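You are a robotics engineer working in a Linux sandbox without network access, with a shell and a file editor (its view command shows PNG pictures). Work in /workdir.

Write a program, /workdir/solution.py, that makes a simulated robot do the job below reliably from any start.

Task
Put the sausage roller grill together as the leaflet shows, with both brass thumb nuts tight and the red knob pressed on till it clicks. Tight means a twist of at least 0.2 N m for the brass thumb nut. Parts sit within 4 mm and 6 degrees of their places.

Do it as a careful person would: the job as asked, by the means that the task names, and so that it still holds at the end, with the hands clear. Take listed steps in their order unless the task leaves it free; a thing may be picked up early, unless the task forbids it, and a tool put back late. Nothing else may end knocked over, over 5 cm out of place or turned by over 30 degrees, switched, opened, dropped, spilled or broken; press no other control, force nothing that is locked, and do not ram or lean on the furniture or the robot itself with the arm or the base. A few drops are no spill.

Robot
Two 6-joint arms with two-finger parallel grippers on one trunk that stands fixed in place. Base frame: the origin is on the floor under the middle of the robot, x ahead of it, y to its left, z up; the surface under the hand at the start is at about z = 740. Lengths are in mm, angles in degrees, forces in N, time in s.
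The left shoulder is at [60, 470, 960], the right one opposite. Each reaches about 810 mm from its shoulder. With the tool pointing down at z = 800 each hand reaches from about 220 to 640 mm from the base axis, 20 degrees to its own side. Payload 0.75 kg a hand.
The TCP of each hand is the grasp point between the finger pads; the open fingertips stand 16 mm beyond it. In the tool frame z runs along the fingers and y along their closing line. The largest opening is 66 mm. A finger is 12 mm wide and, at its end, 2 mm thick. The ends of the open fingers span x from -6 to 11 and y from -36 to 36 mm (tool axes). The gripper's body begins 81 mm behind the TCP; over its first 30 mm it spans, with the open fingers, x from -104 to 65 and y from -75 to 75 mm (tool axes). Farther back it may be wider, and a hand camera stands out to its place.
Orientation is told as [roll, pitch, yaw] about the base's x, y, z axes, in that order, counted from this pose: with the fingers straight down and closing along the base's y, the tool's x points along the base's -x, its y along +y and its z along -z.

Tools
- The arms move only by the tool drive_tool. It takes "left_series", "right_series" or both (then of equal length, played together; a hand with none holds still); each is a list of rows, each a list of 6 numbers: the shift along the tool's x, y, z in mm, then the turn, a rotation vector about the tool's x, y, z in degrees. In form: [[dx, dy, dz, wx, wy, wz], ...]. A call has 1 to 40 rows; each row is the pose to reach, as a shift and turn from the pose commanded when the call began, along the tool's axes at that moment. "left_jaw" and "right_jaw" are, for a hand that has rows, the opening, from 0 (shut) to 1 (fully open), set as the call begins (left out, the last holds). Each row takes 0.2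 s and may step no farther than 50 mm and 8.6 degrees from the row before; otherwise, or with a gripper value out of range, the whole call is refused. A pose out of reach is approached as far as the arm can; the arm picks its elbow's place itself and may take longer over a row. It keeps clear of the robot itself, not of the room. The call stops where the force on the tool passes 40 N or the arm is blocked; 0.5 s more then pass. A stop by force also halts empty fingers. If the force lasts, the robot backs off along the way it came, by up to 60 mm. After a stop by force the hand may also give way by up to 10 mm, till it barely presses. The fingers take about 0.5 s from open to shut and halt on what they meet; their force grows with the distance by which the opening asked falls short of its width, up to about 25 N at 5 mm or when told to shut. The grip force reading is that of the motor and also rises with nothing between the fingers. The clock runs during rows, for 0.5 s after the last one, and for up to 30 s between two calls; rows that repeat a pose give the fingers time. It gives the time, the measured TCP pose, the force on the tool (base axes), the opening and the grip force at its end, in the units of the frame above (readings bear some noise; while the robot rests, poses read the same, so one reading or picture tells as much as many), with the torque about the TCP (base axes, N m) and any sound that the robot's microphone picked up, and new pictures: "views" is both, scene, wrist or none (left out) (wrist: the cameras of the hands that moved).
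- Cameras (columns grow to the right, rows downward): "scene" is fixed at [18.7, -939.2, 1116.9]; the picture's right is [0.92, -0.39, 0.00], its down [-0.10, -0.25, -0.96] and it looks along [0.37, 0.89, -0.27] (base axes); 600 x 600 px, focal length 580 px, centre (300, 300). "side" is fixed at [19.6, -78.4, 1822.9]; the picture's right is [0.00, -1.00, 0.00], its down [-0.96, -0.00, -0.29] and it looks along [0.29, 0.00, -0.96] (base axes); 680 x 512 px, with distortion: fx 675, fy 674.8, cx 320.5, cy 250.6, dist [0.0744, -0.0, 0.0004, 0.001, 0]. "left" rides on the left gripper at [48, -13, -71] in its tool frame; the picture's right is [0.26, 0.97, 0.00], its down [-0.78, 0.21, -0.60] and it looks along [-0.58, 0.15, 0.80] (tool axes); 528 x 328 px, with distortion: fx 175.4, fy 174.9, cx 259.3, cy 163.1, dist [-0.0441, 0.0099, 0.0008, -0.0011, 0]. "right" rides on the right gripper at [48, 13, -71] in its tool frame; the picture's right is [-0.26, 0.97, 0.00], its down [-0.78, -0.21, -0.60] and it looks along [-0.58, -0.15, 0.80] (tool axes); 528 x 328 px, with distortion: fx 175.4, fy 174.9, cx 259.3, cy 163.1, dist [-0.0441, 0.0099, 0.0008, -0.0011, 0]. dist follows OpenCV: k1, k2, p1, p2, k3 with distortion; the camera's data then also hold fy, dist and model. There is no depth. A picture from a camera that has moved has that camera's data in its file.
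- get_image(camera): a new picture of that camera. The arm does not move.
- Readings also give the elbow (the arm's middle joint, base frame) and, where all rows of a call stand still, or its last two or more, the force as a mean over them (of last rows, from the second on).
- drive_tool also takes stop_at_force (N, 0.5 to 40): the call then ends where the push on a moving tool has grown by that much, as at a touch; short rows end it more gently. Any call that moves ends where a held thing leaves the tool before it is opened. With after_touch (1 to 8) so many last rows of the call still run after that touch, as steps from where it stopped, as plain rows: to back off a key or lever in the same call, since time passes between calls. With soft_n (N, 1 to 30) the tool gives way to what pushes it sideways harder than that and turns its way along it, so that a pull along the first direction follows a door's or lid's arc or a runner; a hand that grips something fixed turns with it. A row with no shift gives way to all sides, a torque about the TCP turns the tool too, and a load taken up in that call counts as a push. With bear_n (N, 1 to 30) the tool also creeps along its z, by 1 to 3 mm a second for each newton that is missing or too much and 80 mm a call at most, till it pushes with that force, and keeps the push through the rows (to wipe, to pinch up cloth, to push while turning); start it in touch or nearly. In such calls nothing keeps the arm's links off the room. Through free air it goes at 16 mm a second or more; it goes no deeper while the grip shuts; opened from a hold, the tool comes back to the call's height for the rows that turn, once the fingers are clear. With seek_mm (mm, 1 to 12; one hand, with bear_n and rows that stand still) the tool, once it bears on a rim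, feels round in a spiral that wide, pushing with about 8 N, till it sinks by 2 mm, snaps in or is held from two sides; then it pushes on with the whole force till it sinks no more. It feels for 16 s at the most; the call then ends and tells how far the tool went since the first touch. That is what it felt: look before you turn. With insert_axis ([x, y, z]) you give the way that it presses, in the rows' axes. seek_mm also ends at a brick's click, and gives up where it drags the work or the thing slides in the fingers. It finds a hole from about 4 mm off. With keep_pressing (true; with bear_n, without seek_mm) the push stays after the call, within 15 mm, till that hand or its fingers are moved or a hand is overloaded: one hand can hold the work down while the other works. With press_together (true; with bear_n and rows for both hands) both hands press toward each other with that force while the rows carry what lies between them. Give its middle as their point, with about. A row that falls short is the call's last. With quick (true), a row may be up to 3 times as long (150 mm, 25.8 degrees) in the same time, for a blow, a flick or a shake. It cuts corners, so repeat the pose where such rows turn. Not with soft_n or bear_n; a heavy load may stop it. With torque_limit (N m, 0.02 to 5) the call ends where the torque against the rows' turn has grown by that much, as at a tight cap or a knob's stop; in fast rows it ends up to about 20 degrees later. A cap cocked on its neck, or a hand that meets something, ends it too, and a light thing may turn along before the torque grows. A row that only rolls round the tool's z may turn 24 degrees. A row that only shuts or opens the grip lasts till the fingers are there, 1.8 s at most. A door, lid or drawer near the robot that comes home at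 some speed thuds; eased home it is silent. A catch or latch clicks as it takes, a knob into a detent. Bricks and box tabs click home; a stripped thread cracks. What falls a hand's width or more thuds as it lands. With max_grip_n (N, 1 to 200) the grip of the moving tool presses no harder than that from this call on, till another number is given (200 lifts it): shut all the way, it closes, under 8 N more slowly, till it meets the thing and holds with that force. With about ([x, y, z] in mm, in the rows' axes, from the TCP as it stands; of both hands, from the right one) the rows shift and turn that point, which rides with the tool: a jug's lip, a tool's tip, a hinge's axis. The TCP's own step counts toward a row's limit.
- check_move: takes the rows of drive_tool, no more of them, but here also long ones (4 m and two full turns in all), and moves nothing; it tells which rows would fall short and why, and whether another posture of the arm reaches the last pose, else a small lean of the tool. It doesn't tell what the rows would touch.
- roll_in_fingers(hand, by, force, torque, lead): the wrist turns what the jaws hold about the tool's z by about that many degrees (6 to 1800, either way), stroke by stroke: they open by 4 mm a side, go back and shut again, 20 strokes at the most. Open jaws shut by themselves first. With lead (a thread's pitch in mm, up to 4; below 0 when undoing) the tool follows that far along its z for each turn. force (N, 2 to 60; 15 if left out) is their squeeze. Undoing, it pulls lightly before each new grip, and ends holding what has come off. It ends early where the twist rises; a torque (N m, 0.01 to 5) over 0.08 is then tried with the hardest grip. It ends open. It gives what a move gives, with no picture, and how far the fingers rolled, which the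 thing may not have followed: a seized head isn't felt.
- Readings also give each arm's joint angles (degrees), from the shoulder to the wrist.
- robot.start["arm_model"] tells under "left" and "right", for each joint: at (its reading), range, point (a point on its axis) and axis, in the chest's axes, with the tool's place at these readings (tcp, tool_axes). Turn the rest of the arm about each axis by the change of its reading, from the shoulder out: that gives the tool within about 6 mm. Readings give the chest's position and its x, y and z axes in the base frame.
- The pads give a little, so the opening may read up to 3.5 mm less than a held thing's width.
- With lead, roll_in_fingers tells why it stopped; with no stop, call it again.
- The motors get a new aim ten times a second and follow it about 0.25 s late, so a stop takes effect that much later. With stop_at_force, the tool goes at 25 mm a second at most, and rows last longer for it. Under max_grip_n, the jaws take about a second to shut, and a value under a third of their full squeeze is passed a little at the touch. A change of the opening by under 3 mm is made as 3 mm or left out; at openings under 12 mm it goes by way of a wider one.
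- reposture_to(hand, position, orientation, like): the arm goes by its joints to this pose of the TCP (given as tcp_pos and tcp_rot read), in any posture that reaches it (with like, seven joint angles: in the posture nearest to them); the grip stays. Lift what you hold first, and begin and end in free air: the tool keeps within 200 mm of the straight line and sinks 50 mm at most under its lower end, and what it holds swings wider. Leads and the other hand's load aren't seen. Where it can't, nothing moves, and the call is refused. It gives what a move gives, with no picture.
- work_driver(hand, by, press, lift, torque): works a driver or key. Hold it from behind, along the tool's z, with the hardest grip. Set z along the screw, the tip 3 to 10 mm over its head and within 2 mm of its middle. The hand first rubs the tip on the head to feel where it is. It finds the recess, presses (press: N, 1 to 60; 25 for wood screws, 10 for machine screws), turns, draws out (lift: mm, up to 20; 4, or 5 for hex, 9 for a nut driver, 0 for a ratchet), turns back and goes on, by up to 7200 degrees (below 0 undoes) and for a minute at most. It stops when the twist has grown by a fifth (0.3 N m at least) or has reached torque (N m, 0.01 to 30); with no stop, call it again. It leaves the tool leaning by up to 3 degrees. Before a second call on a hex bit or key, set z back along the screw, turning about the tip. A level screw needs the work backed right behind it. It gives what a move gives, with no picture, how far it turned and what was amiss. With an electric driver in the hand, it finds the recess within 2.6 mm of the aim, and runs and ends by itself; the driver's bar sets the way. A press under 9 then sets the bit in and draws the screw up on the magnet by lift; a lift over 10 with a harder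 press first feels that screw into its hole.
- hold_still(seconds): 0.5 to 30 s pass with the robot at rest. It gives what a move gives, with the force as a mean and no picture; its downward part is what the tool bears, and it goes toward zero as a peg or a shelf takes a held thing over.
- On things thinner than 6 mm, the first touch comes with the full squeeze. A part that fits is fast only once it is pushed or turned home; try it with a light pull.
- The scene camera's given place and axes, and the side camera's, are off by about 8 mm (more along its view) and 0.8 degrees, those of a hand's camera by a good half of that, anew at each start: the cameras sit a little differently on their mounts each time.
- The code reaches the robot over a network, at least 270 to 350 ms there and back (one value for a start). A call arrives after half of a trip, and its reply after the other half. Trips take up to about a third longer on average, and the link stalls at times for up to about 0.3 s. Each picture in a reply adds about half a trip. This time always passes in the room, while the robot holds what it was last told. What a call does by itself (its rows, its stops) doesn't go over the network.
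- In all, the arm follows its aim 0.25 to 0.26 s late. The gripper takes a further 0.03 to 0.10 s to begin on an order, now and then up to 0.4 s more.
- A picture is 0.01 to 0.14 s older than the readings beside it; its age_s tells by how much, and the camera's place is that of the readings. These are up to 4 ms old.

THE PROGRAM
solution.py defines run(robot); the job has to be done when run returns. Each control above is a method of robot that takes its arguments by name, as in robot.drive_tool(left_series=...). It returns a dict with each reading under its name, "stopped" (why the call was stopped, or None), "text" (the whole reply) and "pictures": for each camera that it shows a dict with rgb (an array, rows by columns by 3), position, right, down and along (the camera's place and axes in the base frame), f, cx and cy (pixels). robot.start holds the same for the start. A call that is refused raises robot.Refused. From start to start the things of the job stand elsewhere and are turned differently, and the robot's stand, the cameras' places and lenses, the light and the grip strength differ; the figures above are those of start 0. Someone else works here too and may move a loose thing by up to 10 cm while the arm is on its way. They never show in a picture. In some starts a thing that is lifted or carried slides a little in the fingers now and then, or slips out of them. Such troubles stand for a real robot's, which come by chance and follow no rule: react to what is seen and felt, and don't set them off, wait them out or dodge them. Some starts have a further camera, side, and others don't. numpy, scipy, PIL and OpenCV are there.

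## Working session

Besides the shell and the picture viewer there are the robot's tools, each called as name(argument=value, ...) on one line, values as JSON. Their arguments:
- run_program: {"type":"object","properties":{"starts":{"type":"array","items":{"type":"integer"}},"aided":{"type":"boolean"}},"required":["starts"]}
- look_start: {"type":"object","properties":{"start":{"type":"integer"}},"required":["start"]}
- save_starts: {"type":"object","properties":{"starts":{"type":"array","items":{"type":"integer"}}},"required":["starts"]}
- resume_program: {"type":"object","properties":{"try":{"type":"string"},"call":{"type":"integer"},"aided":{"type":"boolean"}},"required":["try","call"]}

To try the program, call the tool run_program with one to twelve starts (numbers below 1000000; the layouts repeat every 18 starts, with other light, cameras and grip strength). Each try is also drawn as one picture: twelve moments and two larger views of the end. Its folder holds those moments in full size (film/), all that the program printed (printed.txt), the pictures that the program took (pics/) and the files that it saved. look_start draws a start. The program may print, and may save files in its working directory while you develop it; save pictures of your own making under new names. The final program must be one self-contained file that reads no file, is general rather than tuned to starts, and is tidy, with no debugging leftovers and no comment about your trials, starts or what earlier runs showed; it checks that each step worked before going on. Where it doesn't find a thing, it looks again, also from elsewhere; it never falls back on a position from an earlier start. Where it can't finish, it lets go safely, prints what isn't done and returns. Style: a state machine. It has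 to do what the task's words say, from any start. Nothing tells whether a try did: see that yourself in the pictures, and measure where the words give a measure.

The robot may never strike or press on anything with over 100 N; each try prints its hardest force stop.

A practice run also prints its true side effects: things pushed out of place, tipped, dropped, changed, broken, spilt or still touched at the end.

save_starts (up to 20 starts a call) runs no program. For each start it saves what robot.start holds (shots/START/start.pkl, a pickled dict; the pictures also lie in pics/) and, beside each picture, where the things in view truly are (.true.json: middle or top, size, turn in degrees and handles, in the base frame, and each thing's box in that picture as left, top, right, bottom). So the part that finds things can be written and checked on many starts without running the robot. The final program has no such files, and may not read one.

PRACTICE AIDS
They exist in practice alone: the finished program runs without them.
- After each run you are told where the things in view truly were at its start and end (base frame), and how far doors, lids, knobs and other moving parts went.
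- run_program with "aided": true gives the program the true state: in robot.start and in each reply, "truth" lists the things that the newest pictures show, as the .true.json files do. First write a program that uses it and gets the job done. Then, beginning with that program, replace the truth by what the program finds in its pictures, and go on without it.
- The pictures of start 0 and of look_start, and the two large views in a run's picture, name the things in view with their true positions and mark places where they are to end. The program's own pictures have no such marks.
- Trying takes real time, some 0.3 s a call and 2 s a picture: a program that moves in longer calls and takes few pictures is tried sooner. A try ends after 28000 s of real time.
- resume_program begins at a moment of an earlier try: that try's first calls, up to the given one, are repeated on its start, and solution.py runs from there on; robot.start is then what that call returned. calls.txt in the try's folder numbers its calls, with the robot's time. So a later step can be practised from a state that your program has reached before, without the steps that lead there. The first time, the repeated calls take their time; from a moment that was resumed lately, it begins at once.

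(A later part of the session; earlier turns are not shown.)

```bash
cd /workdir; grep -n -E "vertical|pre |strokes|stroke |forced|tight|CURVE|TROUBLE|stopped" runs/033_start34/log.txt | cut -c1-420 | head -70
```

```text
86:vertical right 0.0 204.0 -126.0
93:pre 5.4518285933226025 True
99:pre 4.421756707350255 True
105:pre 3.4063590509838377 True
108:pre 2.430599387049824 True
113:pre 1.60313381194851 True
114:strokes right 54.99999999999999 -222.0 -288.0
121:  stroke h 1.8 0.65 w 25.8 to -288 [ 0.2  0.8 -0.4] [ 9.8  4.  -0.1] [0.15 0.03 0.22] 0.11
125:  stroke h 1.6 0.56 w 25.5 to -288 [0.1 0.  0.4] [ 4.6 -1.  -1.9] [0.19 0.1  0.23] 0.01
129:  stroke h 1.2 0.61 w 25.5 to -288 [-0.1 -0.9  1.2] [ 5.8  0.3 -1.4] [0.16 0.04 0.25] 0.12
135:  stroke h 1.3 0.59 w 25.8 to -287 [0.3 0.2 1.1] [ 5.2 -1.4 -0.9] [ 0.03 -0.03  0.18] 0.21
140:  stroke h 0.9 0.58 w 26.0 to -288 [ 0.4 -0.3  0.1] [ 6.8  1.2 -4.4] [ 0.19 -0.04  0.24] 0.2
146:  stroke h 1.1 0.66 w 26.0 to -287 [ 0.5  0.9 -0.5] [11.   4.8 -7.1] [ 0.02 -0.04  0.17] 0.22
151:  stroke h 0.6 0.63 w 25.5 to -287 [ 0.4 -0.2  0.2] [10.   2.6 -5.4] [ 0.15 -0.17  0.32] 0.47
157:  stroke h 0.8 0.61 w 25.5 to -287 [ 0.6  0.7 -0.3] [ 9.1  3.5 -4. ] [ 0.07 -0.16  0.26] 0.44
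163:stopped: stopped in row 4 (right hand): the torque grew by the amount asked; the commanded pose is now the measured one
164:  stroke h 0.7 0.64 w 25.5 to -241 [-0.2  0.8 -0.1] [-7.8 -1.4 -0.5] [ 0.07 -0.24 -0.41] -0.09
165:    forced 45 [ 1.2  1.8 -0.2 -0.  -0.7 -0. ] [8.2 3.3 0.4] [ 0.08 -0.14  0.3 ] 25.7
171:  stroke h 0.5 0.59 w 25.5 to -287 [1.  6.1 0.1] [22.  12.4 -5.9] [ 0.18 -0.18  0.35] 0.5
176:stopped: stopped in row 2 (right hand): the torque grew by the amount asked; the commanded pose is now the measured one
177:  stroke h 0.6 0.64 w 25.9 to -224 [ 0.2 -1.   0.5] [-8.8 -1.6 -0.2] [ 0.02 -0.13 -0.26] -0.12
178:    forced 90 [-0.2  6.  -0.5  0.9 -0.8 -0. ] [9.6 6.5 0. ] [ 0.14 -0.01  0.15] 25.8
185:stopped: stopped in row 2 (right hand): the torque grew by the amount asked; the commanded pose is now the measured one
186:  stroke h 0.6 0.58 w 25.5 to -223 [-0.4 -0.4 -0.8] [-9.  -0.7  0. ] [ 0.09 -0.23 -0.34] -0.05
187:    forced 135 [-0.3  6.4 -1.   0.7 -0.6 -0. ] [10.1  7.3 -0.4] [0.16 0.03 0.37] 25.4
190:tight True
198:CURVE 55  1:-0.35 4:-0.31 7:-0.32 10:-0.27 14:-0.19 17:-0.23 24:-0.06 30:-0.35 38:-0.31 46:-0.21 55:-0.10 62:-0.23 57:0.27 50:0.31 42:0.34 34:0.37 27:0.52 17:0.29 17:0.22 13:0.29 10:0.30 6:0.39 4:0.58 1:0.80 -6:0.27 -10:0.31 -14:0.38 -17:0.46
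199:stopped: stopped in row 11 (right hand): the held thing left the tool; the commanded pose is now the measured one
200:TROUBLE in fasten: stopped in row 11 (right hand): the held thing left the tool; the commanded pose is now the measured one
207:vertical right 54.99999999999999 -222.0 -288.0
214:stopped: stopped in row 9 (right hand): the torque grew by the amount asked; the commanded pose is now the measured one
215:pre -0.593746001756358 False
216:strokes right 54.99999999999999 -222.0 -288.0
223:  stroke h 0.3 0.63 w 24.3 to -287 [0.3 7.3 0.3] [20.7 13.7 -5.3] [ 0.17 -0.09  0.4 ] 0.45
229:stopped: stopped in row 3 (right hand): the torque grew by the amount asked; the commanded pose is now the measured one
230:  stroke h 0.7 0.46 w 25.7 to -227 [-2.1 -3.1 -0.1] [-10.   -2.    0.1] [ 0.12 -0.28 -0.34] 0.05
231:    forced 45 [-2.5  5.2 -0.3  0.4 -0.4 -0. ] [6.1 2.6 2.7] [0.16 0.05 0.42] 25.4
239:stopped: stopped in row 3 (right hand): the torque grew by the amount asked; the commanded pose is now the measured one
240:  stroke h 0.6 0.40 w 25.5 to -235 [-3.  -2.1 -0.5] [-9.1  0.3 -0.5] [ 0.02 -0.22 -0.31] -0.05
241:    forced 90 [-0.8  7.  -0.3 -0.1 -0.8 -0. ] [ 9.7  7.1 -0.5] [ 0.24 -0.13  0.33] 24.6
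249:stopped: stopped in row 4 (right hand): the torque grew by the amount asked; the commanded pose is now the measured one
250:  stroke h 0.6 0.42 w 25.5 to -240 [-0.4 -6.3  1. ] [-7.5 -0.9  0.8] [ 0.01 -0.14 -0.32] -0.16
251:    forced 135 [-3.2 -7.1  0.4 -0.5 -0.7  0. ] [-15.  -18.9  15.2] [0.2  0.35 0.97] 25.7
254:tight True
262:stopped: stopped in row 2 (right hand): the held thing left the tool; the commanded pose is now the measured one
263:TROUBLE in fasten: stopped in row 2 (right hand): the held thing left the tool; the commanded pose is now the measured one
270:vertical right 54.99999999999999 -222.0 -288.0
277:stopped: stopped in row 3 (right hand): the torque grew by the amount asked; the commanded pose is now the measured one
278:pre 0.17046222987551118 False
279:strokes right 54.99999999999999 -222.0 -288.0
286:  stroke h 0.3 0.63 w 23.7 to -286 [-0.5  7.5 -0.2] [19.1 14.3 -5.9] [ 0.2  -0.11  0.38] 0.44
293:stopped: stopped in row 3 (right hand): the torque grew by the amount asked; the commanded pose is now the measured one
294:  stroke h 0.9 0.38 w 25.5 to -234 [-3.  -6.  -0.2] [-10.1  -2.2  -0.1] [ 0.02 -0.17 -0.35] -0.16
295:    forced 45 [-3.1  1.3 -0.1  0.1 -0.7 -0. ] [-2.3 -5.4  5.5] [0.04 0.01 0.48] 25.5
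302:stopped: stopped in row 5 (right hand): the torque grew by the amount asked; the commanded pose is now the measured one
303:  stroke h 0.6 0.34 w 25.6 to -243 [-5.1 -1.1 -0.6] [-6.3  0.4 -0.4] [ 0.04 -0.15 -0.39] -0.2
304:    forced 90 [-0.4  7.7 -0.2  0.3 -0.8 -0. ] [12.1  8.3  0.3] [ 0.23 -0.06  0.46] 23.8
311:  stroke h 0.6 0.33 w 23.2 to -288 [ 0.6  9.6 -0.7] [15.7  9.2 -5.6] [0.33 0.   0.55] 0.39
317:stopped: stopped in row 3 (right hand): the torque grew by the amount asked; the commanded pose is now the measured one
318:  stroke h 1.1 0.47 w 26.2 to -225 [-2.5 -4.1 -0.8] [-7.5 -1.  -2.3] [ 0.05 -0.11 -0.24] -0.09
319:    forced 135 [-3.   4.7 -0.6  0.8 -0.1 -0. ] [2.9 1.1 3.5] [0.09 0.06 0.33] 25.3
322:tight True
330:CURVE 55  2:-0.04 5:-0.10 9:-0.01 12:-0.03 14:-0.10 17:-0.07 23:-0.13 31:-0.14 39:-0.06 48:-0.07 55:-0.13 63:-0.11 57:0.13 49:0.17 41:0.12 33:0.11 25:0.15 17:0.23 17:0.21 13:0.23 9:0.19 5:0.13 0:0.04 -3:0.18 -7:0.15 -11:0.16 -15:0.13 -19:0.28
331:stopped: stopped in row 14 (right hand): the force on the tool passed its limit at 40 N (the readings are from after the stop); the commanded pose is now the measured one
332:TROUBLE in fasten: stopped in row 14 (right hand): the force on the tool passed its limit at 40 N (the readings are from after the stop); the commanded pose is now the measured one
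339:vertical right 54.99999999999999 -222.0 -288.0
346:stopped: stopped in row 6 (right hand): the torque grew by the amount asked; the commanded pose is now the measured one
347:pre 0.19677187433717336 False
348:strokes right 54.99999999999999 -222.0 -288.0
356:stopped: stopped in row 9 (right hand): the torque grew by the amount asked; the commanded pose is now the measured one
```

```bash
cd /workdir; grep -n -E "vertical|pre |strokes|stroke |forced|tight|CURVE|TROUBLE|stopped" runs/033_start20/log.txt | cut -c1-420 | head -50
```

```text
112:vertical right 0.0 204.0 -126.0
121:pre 5.463041295378957 True
128:pre 4.500511065828846 True
134:pre 3.6526056453182036 True
141:pre 2.6877870798912227 True
146:pre 1.771705121947889 True
147:strokes right 54.99999999999999 -171.0 -237.0
155:  stroke h 0.8 0.61 w 25.8 to -237 [-0.1 -0.6 -0.4] [ -5.6 -10.3   1.6] [ 0.08 -0.07  0.17] 0.04
161:  stroke h 0.9 0.62 w 25.5 to -237 [-0.6 -0.1 -0.6] [-4.3 -9.9  1.2] [0.2  0.04 0.2 ] 0.1
169:  stroke h 0.5 0.62 w 25.2 to -237 [-0.9 -0.6 -0.5] [-5.6 -9.6  0.7] [ 0.03 -0.07  0.16] 0.07
176:  stroke h 0.0 0.64 w 25.5 to -237 [-0.9 -0.6 -1. ] [-4.4 -9.1  0.4] [ 0.24 -0.02  0.2 ] 0.0
181:  stroke h 0.0 0.62 w 26.0 to -237 [-0.2 -1.5 -0. ] [ -5.1 -10.    1.3] [ 0.22 -0.05  0.18] -0.04
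187:  stroke h 0.0 0.62 w 26.0 to -238 [-0.3 -1.2 -0.2] [ -6.1 -12.5   2.1] [ 0.1  -0.17  0.16] -0.11
192:  stroke h 0.0 0.61 w 25.5 to -237 [-0.3 -1.2  0.3] [-4.  -9.6  2.7] [0.16 0.02 0.18] 0.09
199:  stroke h 0.0 0.61 w 25.2 to -237 [-0.5 -1.1 -1. ] [ -5.9 -10.3   1.8] [ 0.05 -0.1   0.24] 0.1
204:stopped: stopped in row 9 (right hand): the torque grew by the amount asked; the commanded pose is now the measured one
205:  stroke h 0.0 0.63 w 25.2 to -237 [-0.4 -1.3 -0.8] [-1.4 -1.4  0.5] [0.32 0.08 0.11] -0.04
206:    forced 0 [-0.4 -1.3 -0.8 -0.   0.3  0. ] [-3.1 -5.4  1. ] [0.18 0.12 0.03] 25.2
212:stopped: stopped in row 4 (right hand): the torque grew by the amount asked; the commanded pose is now the measured one
213:  stroke h 0.0 0.62 w 25.5 to -190 [ 0.1 -0.1 -0.5] [-0.3  4.1  1. ] [-0.06 -0.13 -0.4 ] -0.36
214:    forced 45 [-2.8  1.8 -0.1 -0.6  0.9  0. ] [-2.2 -8.5 -2.3] [ 0.26 -0.06  0.52] 26.0
219:stopped: stopped in row 2 (right hand): the torque grew by the amount asked; the commanded pose is now the measured one
220:  stroke h 0.0 0.62 w 26.0 to -173 [1.4 0.2 0.4] [0.3 4.5 0.5] [-0.06 -0.1  -0.4 ] -0.31
221:    forced 90 [-3.9  1.3  0.6 -0.3  0.3  0. ] [-1.6 -5.  -0.3] [0.1  0.01 0.29] 25.5
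227:stopped: stopped in row 9 (right hand): the torque grew by the amount asked; the commanded pose is now the measured one
228:  stroke h 0.0 0.62 w 23.2 to -234 [ 5.8 -9.  -1.1] [1.9 7.4 2.7] [-0.06  0.06 -0.34] -0.24
229:    forced 93 [ 5.6 -9.7 -1.2 -0.4  1.2  0. ] [ -2.9 -16.1  -1.6] [ 0.29 -0.23  0.57] 23.0
232:tight True
237:CURVE 55  2:-0.20 5:-0.10 8:-0.16 10:-0.28 12:-0.37 16:-0.37 22:-0.27 31:-0.19 39:-0.10 47:-0.09 56:-0.06 64:-0.05 56:0.03 48:0.02 40:0.13 33:0.15 25:0.23 18:0.37 18:0.25 15:0.45 11:0.45 7:0.50 4:0.59 -1:0.59 -5:0.54 -9:0.50 -14:0.35 -18:0.34
238:strokes right 50.0 -210.0 -276.0
247:  stroke h 0.3 0.53 w 25.5 to -275 [0.2 0.6 0.1] [ 7.   2.4 -0.7] [0.01 0.09 0.24] 0.14
253:stopped: stopped in row 5 (right hand): the torque grew by the amount asked; the commanded pose is now the measured one
254:  stroke h 0.3 0.46 w 25.2 to -237 [-0.1 -0.7  1.2] [-6.2 -0.9  1. ] [ 0.01 -0.3  -0.42] -0.11
255:    forced 39 [ 0.4  2.7  0.6  0.6 -0.1 -0. ] [5.2 1.5 0.1] [0.18 0.08 0.24] 25.5
261:  stroke h 0.2 0.45 w 25.8 to -275 [0.1 1.7 0.7] [ 7.8  2.6 -0.2] [0.01 0.02 0.34] 0.32
268:stopped: stopped in row 4 (right hand): the torque grew by the amount asked; the commanded pose is now the measured one
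269:  stroke h 0.3 0.50 w 25.5 to -230 [-0.2 -0.1 -0.8] [-6.  -0.9 -2.7] [-0.06 -0.25 -0.32] -0.14
270:    forced 84 [ 0.2 -0.5 -0.3  0.5 -0.9 -0. ] [ 5.1 -0.6  1.2] [ 0.17 -0.02  0.54] 25.5
276:stopped: stopped in row 5 (right hand): the torque grew by the amount asked; the commanded pose is now the measured one
277:  stroke h 0.0 0.53 w 25.5 to -233 [ 0.6 -1.2  0.3] [-5.2 -0.6 -0.5] [ 0.04 -0.26 -0.36] -0.09
278:    forced 127 [ 0.4 -1.5  0.5  0.1 -1.  -0. ] [ 1.3 -4.1  5.7] [0.08 0.   0.63] 25.5
282:tight True
288:stopped: stopped in row 2 (right hand): the held thing left the tool; the commanded pose is now the measured one
289:TROUBLE in fasten: stopped in row 2 (right hand): the held thing left the tool; the commanded pose is now the measured one
297:vertical right 50.0 -210.0 -276.0
307:stopped: stopped in row 3 (right hand): the torque grew by the amount asked; the commanded pose is now the measured one
308:pre 0.33955967019005584 False
309:strokes right 50.0 -210.0 -276.0
316:stopped: stopped in row 2 (right hand): the torque grew by the amount asked; the commanded pose is now the measured one
317:  stroke h 0.0 0.52 w 25.5 to -212 [-0.7  0.2 -0.1] [-9.3 -2.9 -0.1] [ 0.09 -0.24 -0.47] -0.23
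```

```bash
cd /workdir; grep -n -E "^==|strokes|stroke |forced|tight|TROUBLE|stopped|poke|pressed|pushed" runs/033_start64/log.txt | cut -c1-170 | sed -n '28,140p'
```

```text
259:== fit roller 4 478.8 call 230
276:== fasten roller 4 501.9 call 242
277:== check roller 4 501.9 call 242
279:== choose roller 5 501.9 call 242
281:== fetch roller 5 501.9 call 242
306:== fit roller 5 557.0 call 269
327:== fasten roller 5 580.3 call 282
328:== check roller 5 580.3 call 282
330:== choose bar 1 580.3 call 282
332:== fetch bar 1 580.3 call 282
347:== fetch bar 1 608.5 call 297
357:== fit bar 1 628.1 call 307
383:== fasten bar 1 670.6 call 326
384:== check bar 1 670.6 call 326
386:== choose bar 2 670.6 call 326
388:== fetch bar 2 670.6 call 326
397:== fit bar 2 687.0 call 334
420:== fasten bar 2 715.9 call 349
421:== check bar 2 715.9 call 349
423:== choose nut 1 715.9 call 349
425:== fetch nut 1 715.9 call 349
440:== fit nut 1 731.5 call 359
460:== fasten nut 1 758.3 call 376
461:strokes right 54.99999999999999 -102.0 -168.0
470:  stroke h 5.8 0.51 w 25.3 to -168 [ 0.8 -0.5  0.9] [ -8.4 -11.7   1.9] [ 0.2  -0.12  0.19] -0.07
477:  stroke h 5.5 0.36 w 25.4 to -168 [-0.5 -0.2 -2. ] [ -9.6 -10.    0.1] [0.13 0.   0.09] -0.09
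484:  stroke h 5.5 0.58 w 25.4 to -168 [ 0.3 -0.2  1.3] [-12.3 -11.9   2.7] [ 0.17 -0.13  0.2 ] -0.02
489:  stroke h 5.7 0.58 w 25.4 to -168 [-0.3 -0.1 -0.2] [-8.3 -9.5  1.2] [0.22 0.1  0.08] -0.22
495:  stroke h 5.6 0.57 w 25.4 to -168 [ 0.1 -0.2 -1.3] [-5.9 -7.2  1.2] [0.23 0.01 0.17] -0.14
500:  stroke h 5.4 0.56 w 25.3 to -168 [ 0.2 -0.  -0.5] [-6.4 -9.   0.1] [0.26 0.04 0.11] -0.25
507:  stroke h 5.2 0.59 w 25.4 to -169 [0.4 0.1 1.3] [-10.6  -9.8   3.7] [0.27 0.04 0.13] -0.24
512:  stroke h 4.9 0.57 w 25.3 to -169 [0.3 0.  0.2] [-10.  -10.2   1.6] [ 0.32 -0.02  0.16] -0.28
518:  stroke h 4.9 0.57 w 25.4 to -168 [0.2 0.  1.3] [ -8.9 -11.1   2.5] [ 0.21 -0.14  0.11] -0.17
524:  stroke h 4.8 0.59 w 25.4 to -168 [ 0.1 -0.1  0.5] [ -8.8 -10.2   2.5] [ 0.23 -0.05  0.2 ] -0.11
529:  stroke h 4.6 0.56 w 25.3 to -168 [ 0.   0.  -0.5] [-6.3 -8.8 -0.2] [0.21 0.07 0.16] -0.13
535:  stroke h 4.4 0.58 w 25.3 to -169 [ 0.2 -0.1  0.3] [-10.  -10.7   1.8] [0.26 0.   0.18] -0.17
540:  stroke h 4.3 0.59 w 25.3 to -168 [ 0.4 -0.3 -0.1] [-8.5 -9.6  0.2] [ 0.16 -0.09  0.16] -0.05
546:  stroke h 4.1 0.58 w 25.3 to -168 [-0.6 -0.2 -1. ] [-11.6 -11.4  -0.2] [ 0.23 -0.09  0.22] -0.09
553:  stroke h 3.9 0.57 w 25.4 to -168 [0.1 0.1 0.3] [-8.7 -8.6  1.6] [0.22 0.01 0.13] -0.17
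559:  stroke h 3.9 0.57 w 25.3 to -168 [-0.2  0.1 -0.5] [-11.7 -11.6   1.7] [ 0.14 -0.16  0.21] 0.03
564:  stroke h 3.7 0.61 w 25.4 to -169 [1.  0.  0.9] [-8.3 -8.8  1.7] [0.2  0.07 0.09] -0.19
570:  stroke h 3.4 0.58 w 25.3 to -168 [-0.2 -0.3 -0.8] [-8.9 -9.2  1. ] [0.29 0.02 0.16] -0.23
577:  stroke h 3.2 0.61 w 25.4 to -168 [-0.1  0.2  2. ] [-11.5 -11.4   2.8] [0.18 0.04 0.1 ] -0.15
582:  stroke h 2.9 0.57 w 25.3 to -168 [ 0.2 -0.1 -0.5] [-8.5 -9.   0.5] [ 0.14 -0.09  0.13] -0.05
589:  stroke h 2.8 0.55 w 25.3 to -168 [ 0.4  0.  -0.4] [-9.1 -9.1  0.5] [0.32 0.08 0.15] -0.29
594:  stroke h 2.8 0.59 w 25.4 to -168 [0.1 0.2 0.4] [-10.3  -9.4   1.9] [0.18 0.08 0.13] -0.12
599:  stroke h 2.7 0.58 w 25.4 to -168 [-0.1 -0.  -0.4] [-7.3 -8.5  0.1] [ 0.15 -0.04  0.12] -0.08
605:  stroke h 2.3 0.55 w 25.3 to -169 [-1.4 -0.3 -1.4] [-8.1 -8.9 -0.5] [0.25 0.05 0.12] -0.22
611:  stroke h 2.0 0.59 w 25.3 to -168 [-1.1  0.1 -0.5] [-8.8 -9.4  1. ] [ 0.16 -0.11  0.15] -0.06
616:  stroke h 2.0 0.55 w 25.3 to -168 [0.7 0.1 0.2] [-8.  -9.3  0.5] [0.24 0.06 0.1 ] -0.23
621:  stroke h 1.7 0.56 w 25.3 to -168 [-0.7 -0.   0.3] [-6.  -8.4  0.8] [0.19 0.12 0.15] -0.11
625:  stroke h 1.6 0.59 w 25.3 to -168 [-0.4 -0.1  0.6] [-6.7 -8.8  0.6] [ 0.16 -0.19  0.15] -0.06
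630:  stroke h 1.5 0.57 w 25.4 to -168 [ 0.4 -0.2 -0.3] [ -9.4 -10.5   2.5] [0.26 0.08 0.11] -0.25
636:  stroke h 1.3 0.59 w 25.3 to -169 [-0.2  0.1 -0.1] [-12.1 -11.8   1. ] [ 0.2  -0.07  0.18] -0.08
643:  stroke h 1.0 0.62 w 25.4 to -168 [0.1 0.2 0.7] [-9.2 -8.7  0.4] [ 0.18 -0.11  0.25] 0.02
649:  stroke h 0.8 0.62 w 25.4 to -168 [ 0.5 -0.4  0.3] [-6.4 -7.3  1.9] [0.18 0.04 0.09] -0.16
655:  stroke h 0.6 0.58 w 25.5 to -168 [ 0.8 -0.4 -0.1] [-6.5 -8.6  2.4] [ 0.03 -0.16  0.15] 0.12
661:  stroke h 0.3 0.37 w 25.9 to -168 [ 0.3 -0.  -0.4] [-8.5 -7.9  2.1] [ 0.11 -0.07  0.14] -0.0
666:  stroke h 0.2 0.55 w 25.9 to -168 [ 0.1 -0.2  0.5] [-9.2 -9.   2. ] [ 0.14 -0.17  0.22] 0.04
674:TROUBLE in fasten: the fingers did not get to the nut
676:== recover nut 1 1237.6 call 622
681:== fasten nut 1 1252.0 call 630
682:strokes right 54.99999999999999 -102.0 -168.0
690:  stroke h 0.0 0.57 w 25.4 to -167 [ 0.3 -0.4  0.4] [-6.4 -8.7  2.4] [ 0.25 -0.05  0.36] 0.03
698:stopped: stopped in row 4 (right hand): the torque grew by the amount asked; the commanded pose is now the measured one
699:  stroke h 0.0 0.61 w 25.4 to -120 [0.4 0.8 0.6] [-2.4  1.3 -3.1] [-0.06 -0.21 -0.2 ] 0.09
700:    forced 45 [-1.1 -0.5  0.9 -0.5  0.2  0. ] [-8.9 -9.   0.9] [0.15 0.04 0.32] 25.9
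706:stopped: stopped in row 5 (right hand): the torque grew by the amount asked; the commanded pose is now the measured one
707:  stroke h 0.0 0.58 w 25.9 to -124 [-0.7 -0.6  1.2] [-3.6 -0.4 -1.8] [ 0.03 -0.04 -0.21] -0.2
708:    forced 89 [ 0.1 -0.2  2.4 -0.1  0.2  0. ] [-9.  -9.7  0.2] [ 0.02 -0.16  0.31] 25.4
713:stopped: stopped in row 3 (right hand): the torque grew by the amount asked; the commanded pose is now the measured one
714:  stroke h 0.0 0.59 w 25.5 to -118 [0.5 1.4 1. ] [-1.9  0.  -1.9] [ 0.   -0.16 -0.1 ] 0.09
715:    forced 134 [-0.5 -0.3  1.6 -0.3 -0.2 -0. ] [-8.8 -9.2  0.9] [ 0.12 -0.01  0.28] 25.9
718:== check nut 1 1313.6 call 666
720:== choose nut 2 1313.6 call 666
722:== fetch nut 2 1313.6 call 666
727:TROUBLE in fetch: the nut is no longer between the fingers
729:== recover nut 2 1321.9 call 670
735:== fetch nut 2 1341.4 call 680
746:== fit nut 2 1357.7 call 690
762:== fasten nut 2 1377.4 call 701
763:strokes right 19.999999999999993 -93.0 -201.0
770:  stroke h 5.7 0.68 w 25.3 to -201 [-0.1 -0.4  0. ] [-8.7 -6.3 -0.8] [ 0.24 -0.22  0.11] 0.01
775:  stroke h 5.2 0.71 w 25.9 to -201 [ 0.  -0.5 -0.3] [-10.7  -5.9   0.1] [ 0.17 -0.18  0.09] 0.02
779:  stroke h 4.9 0.67 w 25.4 to -201 [ 0.2 -0.6 -0.1] [-10.9  -5.1   0.2] [ 0.14 -0.14  0.06] -0.0
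784:  stroke h 4.3 0.66 w 25.7 to -201 [-0.4  0.   0.2] [-11.6  -6.7   0.1] [ 0.18 -0.11  0.08] 0.01
788:  stroke h 4.3 0.60 w 25.8 to -202 [-0.5 -0.  -0.9] [-12.7  -7.7  -0.4] [ 0.35 -0.12  0.09] -0.02
795:  stroke h 4.0 0.69 w 25.3 to -201 [-0.4 -0.5  0. ] [-9.5 -6.3  0.2] [ 0.32 -0.2   0.08] -0.04
801:  stroke h 3.8 0.66 w 25.9 to -201 [ 0.3 -0.7 -0.2] [-10.9  -6.1   0.1] [ 0.15 -0.2   0.07] -0.0
806:  stroke h 3.3 0.67 w 25.4 to -201 [ 0.1 -0.4  0.1] [-11.2  -6.7   0.4] [ 0.18 -0.14  0.07] -0.0
810:  stroke h 3.0 0.69 w 25.6 to -201 [ 0.8 -0.6 -0.7] [-11.7  -6.9  -0.3] [ 0.3  -0.21  0.09] -0.02
815:  stroke h 2.6 0.64 w 25.9 to -201 [ 0.3 -0.4  0.5] [-10.5  -7.2  -0.4] [ 0.15 -0.16  0.08] 0.01
820:  stroke h 2.4 0.69 w 25.3 to -200 [-0.  -0.5  0. ] [-11.9  -6.8   0.9] [ 0.09 -0.04  0.09] 0.06
828:  stroke h 2.0 0.65 w 25.9 to -201 [0.1 0.1 0.7] [-13.8  -7.1   1.5] [ 0.2  -0.18  0.06] -0.02
833:  stroke h 2.4 0.65 w 25.4 to -201 [0.4 0.2 0.3] [-10.8  -7.2   0.1] [ 0.18 -0.14  0.07] 0.0
838:  stroke h 2.4 0.68 w 25.7 to -201 [-0.3  1.1 -1.1] [-11.7  -7.    0.1] [ 0.3  -0.18  0.06] -0.05
844:  stroke h 2.1 0.65 w 25.9 to -200 [0.2 0.7 0.1] [-8.9 -4.8 -0.3] [ 0.07 -0.19  0.07] 0.02
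849:  stroke h 1.9 0.69 w 25.3 to -201 [-0.3  0.7 -0.3] [-11.1  -6.6   0.2] [ 0.17 -0.16  0.09] 0.02
854:  stroke h 1.5 0.67 w 25.9 to -201 [-0.5  1.   0. ] [-10.9  -5.8   0.4] [ 0.24 -0.2   0.06] -0.04
859:  stroke h 1.4 0.69 w 25.4 to -201 [-0.3  0.6 -0.3] [-11.2  -6.5   0. ] [ 0.21 -0.15  0.07] -0.01
864:  stroke h 1.0 0.69 w 25.7 to -201 [-0.6  0.9  0.2] [-15.1  -8.3  -0.3] [ 0.18 -0.25  0.06] -0.03
868:  stroke h 0.8 0.61 w 25.8 to -201 [-0.8  0.8 -1.3] [-15.1  -7.6  -0.5] [ 0.22 -0.12  0.13] 0.06
873:stopped: stopped in row 9 (right hand): the torque grew by the amount asked; the commanded pose is now the measured one
874:  stroke h 0.4 0.67 w 25.3 to -154 [-1.7  0.2 -0.4] [6.9 2.8 5.3] [-0.08  0.22 -0.03] -0.03
875:    forced 45 [-9.1  5.1 -1.4 -1.2  1.2  0. ] [-21.7  -9.4  -0.3] [-0.16  0.25  0.35] 21.6
881:stopped: stopped in row 3 (right hand): the torque grew by the amount asked; the commanded pose is now the measured one
882:  stroke h 0.4 0.67 w 25.3 to -102 [-0.4  1.2 -0.4] [-8.6 -2.3  0. ] [-0.06 -0.28 -0.24] -0.13
883:    forced 90 [-1.8 -0.2  0.3 -0.5  0.3  0. ] [ 8.3  2.9 -0.2] [0.   0.1  0.29] 25.9
889:stopped: stopped in row 3 (right hand): the torque grew by the amount asked; the commanded pose is now the measured one
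890:  stroke h 0.4 0.63 w 25.4 to -101 [-0.7 -0.2  0.2] [-10.5  -3.2  -3.7] [-0.1  -0.22 -0.24] -0.14
891:    forced 135 [ 0.5  0.5  0.9 -0.3  0.1  0. ] [12.   5.2 -3.9] [0.04 0.11 0.28] 25.9
894:== check nut 2 1710.5 call 851
896:== choose the knob 1710.5 call 851
```

```bash
cd /workdir; cat src/f_world.py
```

```text
# ---------------------------------------------------------------- what is known of the world

JOINT_DOUBT = [1.2, 0.8, 0.8, 3.5, 2.5, 3.0]
BASE_DOUBT = [4.0, 4.0, 2.5, 0.5, 0.5, 0.3]
SLACK_DOUBT = np.array([0.7, 0.7, 0.6, 0.25, 0.25, 0.15])
MOUNT_DOUBT = [3.0, 3.0, 3.0, 0.3, 0.3, 0.3]
TABLE_RIM = np.array([55.0, 140.0])
CHART_ORIGIN, CHART_CELLS, CELL = np.array([160.0, -720.0]), (160, 350), 4.0
# For each kind: the inset of its probes and the yaws to try them at.
SEARCH = {"board": (14, range(-90, 90, 2)), "body": (6, range(-90, 90, 6)), "pan": (4, range(-180, 180, 4)),
          "cradle": (4, range(-90, 90, 3)), "roller": (3, range(-90, 90, 4)), "bar": (3, range(-90, 90, 3)),
          "nut": (3, (0,)), "knob": (3, (0,))}
# The ways of lying, as yaw and roll, that the probes cannot tell apart.
ALIKE = {"body": [(yaw, 0) for yaw in range(0, 360, 15)], "bar": [(0, 0), (0, 90)],
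         "nut": [(0, 0), (0, 180), *itertools.product(range(0, 360, 30), (56, 90))],
         "knob": [(0, 0), *itertools.product(range(0, 180, 30), (90,))]}


def resting(shift, yaw):
    """The doubt about a thing that lies flat."""
    return np.array([shift, shift, 0.3, 0.15, 0.15, yaw])


# How far a part may have moved, in steps; the share of its edges that has to fit; and what a further step has to add.
Doubt = collections.namedtuple("Doubt", "steps needed bias")
UNMOVED = Doubt([np.zeros(6)], 0.3, 0.0)
MAY_HAVE_MOVED = Doubt([resting(1.5, 1), resting(7, 5)], 0.42, 0.0)
LIKELY_UNMOVED = Doubt([resting(0.3, 0.1), resting(7, 5)], 0.33, 0.12)
MAY_HAVE_SLID = Doubt([(1.0, 0, 1.0, 0.35, 2.0, 0.35), (5.0, 0, 5.0, 0.5, 8.0, 0.5)], 0.28, 0.0)
LIKELY_SEATED = Doubt([(0.5, 0.5, 0.4, 0.2, 0.2, 0.3), (4, 4, 8, 4, 4, 3)], 0.42, 0.1)


def carried(basis, start, end):
    """A twist about the point start, told about the point end."""
    return np.r_[basis[:3] + np.cross(basis[3:].T * RAD, end - start).T, basis[3:]]


def probes(things, inset):
    """Spots on top of some (shape, pose) pairs just inside their outline, and just outside it: x, y, z, material, sign."""
    eye = 1e5 * Z
    half = np.max([np.abs(apply(pose, shape.points)[:, :2]).max(0) for shape, pose in things], axis=0) + inset + 12
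    grid = np.stack(np.meshgrid(*(np.arange(-h, h, 2.0) for h in half), [0], indexing="ij"), -1)[:, :, 0]
    depth, material, _ = (a.reshape(grid.shape[:2]) for a in cast_all(things, eye, unit(grid.reshape(-1, 3) - eye)))
    height, main = np.maximum(1e5 - depth, -20), np.bincount(material[material > 0]).argmax()
    inward, outward = (2 * cv2.distanceTransform(m.astype(np.uint8), cv2.DIST_L2, 3) for m in (material > 0, material == 0))
    groups = [(np.abs(inward - inset - 2) <= 2) & (material == main), (inward >= inset) & (material != main)]
    groups = [np.c_[grid[g][:, :2], height[g], material[g], np.ones(g.sum())] for g in groups]
    ring, nearby = np.abs(outward - inset - 3) <= 2, cv2.dilate(height, np.ones((inset + 7, inset + 7)))
    groups.append(np.c_[grid[ring][:, :2], nearby[ring], np.tile([main, -1], (ring.sum(), 1))])
    shuffle = np.random.default_rng(0).permutation
    return np.concatenate([shuffle(group)[:count] for group, count in zip(groups, (60, 16, 60))])


class Thing:
    """A part, whose pose is kept in the frame of whatever holds it: an arm, another part or the room."""

    def __init__(self, kind, slot):
        self.kind, self.shape, self.slot = kind, SHAPES[kind], slot
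        self.local, self.holder, self.known, self.met = np.eye(4), None, False, False
        self.agreement, self.seen = 0.0, 0

    @property
    def pose(self):
        return self.local if self.holder is None else self.holder.pose @ self.local

    @property
    def position(self):
        return self.pose[:3, 3]

    @property
    def middle(self):
        return apply(self.pose, (self.shape.low + self.shape.high) / 2)


class World:
    """A Kalman filter over the arms' errors and the parts' poses, fed with edges in the hands' pictures."""

    def __init__(self, arms, kinds):
        self.arms = arms
        for index, arm in enumerate(arms):
            arm.slot = 24 * index
        self.things = [Thing(kind, 24 * len(arms) + 6 * index) for index, kind in enumerate(kinds)]
        doubts = np.r_[np.tile(np.r_[JOINT_DOUBT, BASE_DOUBT, SLACK_DOUBT, MOUNT_DOUBT], len(arms)), np.ones(6 * len(kinds))]
        self.covariance = np.diag(doubts ** 2)

    def all(self, kind):
        return [thing for thing in self.things if thing.kind == kind]

    def known(self):
        return [thing for thing in self.things if thing.known and getattr(thing.holder, "known", True)]

    def family(self, thing):
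        """A part, and those that it carries."""
        return [thing] + [other for other in self.things if other.holder is thing and other.known]

    def basis(self, item):
        """The twist of a part or a tool, about its origin, for each number of the state."""
        basis = np.zeros((6, len(self.covariance)))
        if isinstance(item, Arm):
            pose, rates = forward(item.base, item.joints + item.offsets)
            basis[:, item.slot:item.slot + 18] = np.c_[rates, carried(np.eye(6), item.base[:3, 3], pose[:3, 3]), np.eye(6)]
        elif item is not None:
            holder = np.eye(4) if item.holder is None else item.holder.pose
            basis = carried(self.basis(item.holder), holder[:3, 3], item.position)
            basis[:, item.slot:item.slot + 6] = np.kron(np.eye(2), holder[:3, :3])
        return basis

    def correct(self, step):
        for arm in self.arms:
            offsets, base, slack, mount = step[arm.slot:arm.slot + 24].reshape(4, 6)
            arm.offsets, arm.slack = arm.offsets + offsets, arm.slack + slack
            arm.base, arm.mount = nudged(arm.base, base), nudged(arm.mount, mount)
        for thing in self.things:
            thing.local = nudged(thing.local, step[thing.slot:thing.slot + 6])

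    def snapshot(self):
        return self.covariance.copy(), [(item, dict(vars(item))) for item in (*self.arms, *self.things)]

    def restore(self, snapshot):
        self.covariance = snapshot[0].copy()
        for item, values in snapshot[1]:
            vars(item).update(values)

    def put(self, thing, pose, doubt, holder=None):
        """Starts afresh with a part's pose, given in the frame of its holder."""
        span = slice(thing.slot, thing.slot + 6)
        self.covariance[span], self.covariance[:, span] = 0, 0
        thing.local, thing.holder, thing.known, thing.met = pose, holder, True, True
        self.loosen(thing, doubt)

    def loosen(self, thing, doubt):
        """Allows for a part having moved, along the axes of its holder."""
        span = slice(thing.slot, thing.slot + 6)
        self.covariance[span, span] += np.diag(np.square(doubt))

    def attach(self, thing, holder):
        """From now on the part moves with another holder."""
        pose, outer = thing.pose, np.eye(4) if holder is None else holder.pose
        relative = self.basis(thing) - carried(self.basis(holder), outer[:3, 3], pose[:3, 3])
        change = np.eye(len(self.covariance))
        change[thing.slot:thing.slot + 6] = np.kron(np.eye(2), outer[:3, :3].T) @ relative
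        self.covariance = change @ self.covariance @ change.T
        thing.local, thing.holder = inverse(outer) @ pose, holder

    def age(self, arm):
        """What the joint offsets do not explain fades as the arm moves on."""
        moved = difference(arm.reading, arm.seen_from)
        keep = 0.96 * np.exp(-norm(moved[:3]) / 200 - norm(moved[3:]) / 120)
        span = slice(arm.slot + 12, arm.slot + 18)
        self.covariance[span] *= keep
        self.covariance[:, span] *= keep
        self.covariance[span, span] += np.diag(SLACK_DOUBT ** 2 * (1 - keep ** 2))
        arm.slack, arm.seen_from = arm.slack * keep, arm.reading

    def scenery(self):
        """Shape, pose and owner of all that may be in view."""
        return ([(thing.shape, thing.pose, thing) for thing in self.known()]
                + [(shape, pose, arm) for arm in self.arms for shape, pose in arm.outfit()])

    def edges(self, arm, group):
        """The edges of some parts or fingers in the arm's picture, and how they shift with the state."""
        scene = [entry for entry in self.scenery() if entry[0] is not HAND or entry[2] is not arm]
        wanted = [i for i, (shape, _, owner) in enumerate(scene) if owner in group and shape is not HAND]
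        edges = Edges(arm.picture, arm.camera, [entry[:2] for entry in scene], wanted)
        eye = carried(self.basis(arm), arm.pose[:3, 3], arm.camera[:3, 3])
        eye[:, arm.slot + 18:arm.slot + 24] = np.kron(np.eye(2), arm.pose[:3, :3])
        rates = -edges.jacobian(arm.camera[:3, 3]) @ eye
        for index in np.unique(edges.owner):
            owner, rows = scene[index][2], edges.owner == index
            rates[rows] += edges.jacobian(owner.pose[:3, 3])[rows] @ self.basis(owner)
        edges.owners = np.array([entry[2] for entry in scene], object)[edges.owner]
        return edges, rates

    def match(self, arm, group, needed=0.3):
        """Fits a group to the arm's picture. Gives the fit's merit, or None and changes nothing."""
        before = self.snapshot()
        values, vectors = np.linalg.eigh(self.covariance)
        root = vectors * np.sqrt(np.maximum(values, 1e-10))
        moved, reach = np.zeros(len(root)), None
        for thing in group:
            thing.seen, thing.agreement = 0, 0.0
        while True:
            edges, rates = self.edges(arm, group)
            if len(rates) < 8:
                self.restore(before)
                return None
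            rates = rates @ root
            first = reach is None
            reach = np.clip(2.5 * np.percentile(np.linalg.norm(rates, axis=1), 85) + 2, 4, 36) if first else max(4, reach / 3)
            strength, ways = np.linalg.eigh(rates.T @ rates / len(rates))
            ways = ways[:, strength > min(strength[-1] / 2, (0.4 if reach > 4 else 0.02) ** 2)]
            edges.search(arm.picture, reach)
            step, gained = edges.solve(rates @ ways, -moved @ ways, np.eye(ways.shape[1]), np.geomspace(reach / 3.5, 0.8, 8),
                                       starts=int(min(120, reach ** 2 / 4)) if first and reach > 4 else 1)
            moved += ways @ step
            self.correct(root @ ways @ step)
            if reach <= 4:
                break
        worth = np.where(edges.telling, 1.0, 0.25)
        report = [(item, worth[edges.owners == item].sum(), (worth * edges.weight)[edges.owners == item].sum()) for item in group]
        fits = (worth @ edges.weight) / worth.sum() >= needed
        if fits:
            spread = root @ ways
            self.covariance -= spread @ (np.eye(len(gained)) - np.linalg.inv(np.eye(len(gained)) + gained)) @ spread.T
        else:
            self.restore(before)
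        for item, seen, agreed in report:
            item.seen, item.agreement = seen, agreed / max(seen, 1e-6)
        self.last_edges = edges
        return worth @ (edges.weight - 0.4) - moved @ moved if fits else None

    def find_fingers(self, arm):
        """Finds how a camera sits on its mount from where its picture shows the fingers."""
        before, best = self.snapshot(), (0.0, None)
        for shift in itertools.product((-4, 0, 4), (-4, 0, 4), (-12, -6, 0, 6, 12)):
            arm.mount = arm.mount @ frame(shift)
            if self.match(arm, [arm]) is not None and arm.agreement > best[0]:
                best = arm.agreement, self.snapshot()
            self.restore(before)
        self.restore(best[1] or before)
        log('  fingers', arm.name, round(best[0], 2), (arm.mount - dict(before[1])[arm]["mount"])[:3, 3].round(1))

    def observe(self, arm, but=None):
        """Works in what the arm's newest picture shows of its fingers, and of the known parts but one."""
        self.age(arm)
        if not any(thing.holder is arm for thing in self.things):
            self.match(arm, [arm])
        settled = [thing for thing in self.known() if not but or but not in (thing, thing.holder)]
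        if settled:
            self.match(arm, settled)

    def track(self, arm, thing, doubt):
        """Fits a part that may have moved, and tells whether it was seen."""
        before, best = self.snapshot(), (-np.inf, None)
        for rank, step in enumerate(doubt.steps):
            self.loosen(thing, step)
            merit = self.match(arm, self.family(thing), doubt.needed)
            log(f'      track {thing.kind} {rank} {thing.agreement:.2f}/{thing.seen:.0f}', merit and round(merit, 1), difference(thing.local, dict(before[1])[thing]["local"]).round(1))
            handicap = rank * (3.5 + doubt.bias * sum(member.seen for member in self.family(thing)))
            if merit is not None and merit - handicap > best[0]:
                best = merit - handicap, self.snapshot()
            self.restore(before)
        self.restore(best[1] or before)
        return best[1] is not None

    def candidates(self, arm, thing, count):
        """The places where the colours in the arm's picture suit a part best, as (x, y, yaw)."""
        picture, camera = arm.picture, arm.camera
        height, (inset, yaws) = BOARD_TOP + ROLLER_RADIUS * (thing.kind == "roller"), SEARCH[thing.kind]
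        yaws = np.add(yaws, yaw_of(thing.pose))
        outline = [(other.shape, other.local) for other in self.family(thing)[1:]]
        if thing.kind != "cradle" or len(outline) < 3:
            outline.append((thing.shape, np.eye(4)))
        spots = probes(outline, inset)
        coarse = np.stack(np.meshgrid(np.arange(2, picture.width, 4), np.arange(2, picture.height, 4)), -1)
        scene = [(shape, pose) for shape, pose, owner in self.scenery() if owner is not thing and shape is not HAND]
        behind = cast_all(scene, camera[:3, 3], picture.rays(coarse.reshape(-1, 2)) @ camera[:3, :3].T)[1]

        @functools.cache
        def votes(material):
            telling = (behind == BLUE) | ((behind == NOTHING) & (material != STEEL))
            telling = cv2.resize(telling.reshape(coarse.shape[:2]).astype(np.float32), (picture.width, picture.height))
            return np.where(picture.looks_like(material), telling, -telling)

        cells = CHART_ORIGIN + CELL * np.indices(CHART_CELLS).reshape(2, -1).T
        pad = int(np.linalg.norm(spots[:, :2], axis=1).max() / CELL) + 2

        @functools.cache
        def chart(material, z):
            local = apply(inverse(camera), np.c_[cells, np.full(len(cells), z)])
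            pixels = picture.project(local)
            layer = picture.read(votes(material), pixels.reshape(*CHART_CELLS, 2))
            return np.pad(layer * (picture.shows(pixels) & (local[:, 2] > 0)).reshape(CHART_CELLS), pad)

        @functools.cache
        def evidence(material, z, sign):
            return chart(material, z) if sign > 0 else -np.minimum(chart(material, z), chart(material, BOARD_TOP))

        scores = np.zeros((len(yaws), *CHART_CELLS), np.float32)
        for score, yaw in zip(scores, yaws):
            corners = np.rint(spots[:, :3] @ turn(yaw * Z).T / CELL).astype(int) + pad
            for (i, j, _), (_, _, z, material, sign) in zip(corners, spots):
                layer = evidence(int(material), height + 6 * round(z / 6), sign)
                score += layer[i:i + CHART_CELLS[0], j:j + CHART_CELLS[1]] / len(spots)
        best, found = scores.max(0), []
        board = self.all("board")[0]
        if board.known:
            beyond = np.abs(apply(inverse(board.pose), np.c_[cells, 0 * cells[:, 0]])[:, :2]) - BOARD_HALF
            best[(beyond > (0 if thing.kind in ("body", "cradle") else TABLE_RIM)).any(1).reshape(CHART_CELLS)] = -1
        for _ in range(count):
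            i, j = np.unravel_index(cv2.blur(best, (3, 3)).argmax(), CHART_CELLS)
            found.append((float(best[i, j]), *(CHART_ORIGIN + CELL * np.array([i, j])), yaws[scores[:, i, j].argmax()]))
            best[max(i - 5, 0):i + 6, max(j - 5, 0):j + 6] = -1
        return found

    def lying(self, kind, x, y, rotation):
        """The pose of a part that lies on the board or the table with its middle over a spot."""
        shape, (board,), (cradle,) = SHAPES[kind], self.all("board"), self.all("cradle")
        if kind in ("board", "body", "pan", "cradle"):
            return frame((x, y, BOARD_TOP), rotation)
        if kind == "roller" and cradle.known and cradle.shape.gap_to_box(apply(inverse(cradle.pose), (x, y, BOARD_TOP))) < 2:
            return frame((x, y, BOARD_TOP + CRADLE_HEIGHT), rotation)
        on_board = (np.abs(apply(inverse(board.pose), (x, y, 0))[:2]) < BOARD_HALF).all()
        middle = rotation @ (shape.low + shape.high) / 2
        height = (BOARD_TOP if on_board else TABLE_TOP) - (shape.skin @ rotation[2]).min()
        return frame((x - middle[0], y - middle[1], height), rotation)

    def choose(self, arm, thing, guesses, needed):
        """Tries several (pose, doubt) pairs for a part, and keeps the one that fits the arm's picture best."""
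        thing.known = False
        before, best = self.snapshot(), (-np.inf, None)
        others = [(other.shape, other.pose) for other in self.known() if other.kind != "board"]
        for pose, doubt in guesses:
            self.put(thing, pose, doubt)
            merit = self.match(arm, self.family(thing), needed)
            if merit is not None and merit > best[0] and gap_between([(thing.shape, thing.pose)], others) > -2.5:
                best = merit, self.snapshot()
            self.restore(before)
        self.restore(best[1] or before)
        return thing.known

    def guesses(self, kind, x, y, yaw):
        for extra, roll in ALIKE.get(kind, [(0, 0)]):
            doubt = resting(20, 6) if kind in ("board", "body") else resting(3 + SEARCH[kind][0], 3)
            if kind in ("nut", "knob") and roll % 180:
                doubt[2:] = 1, 3, 3, 12
            yield self.lying(kind, x, y, turn((yaw + extra) * Z) @ turn(roll * X)), doubt

    def find(self, arm, thing):
        """Looks for a part anywhere in the arm's picture."""
        thing.known = False
        found = self.candidates(arm, thing, 3)
        least, needed = 0.3 if thing.kind in ("board", "body") else 0.45, 0.47 if thing.kind in ("body", "cradle") else 0.56
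        spots = [spot for score, *spot in found if score > max(least, found[0][0] - 0.15)]
        return self.choose(arm, thing, [guess for spot in spots for guess in self.guesses(thing.kind, *spot)], needed)
```

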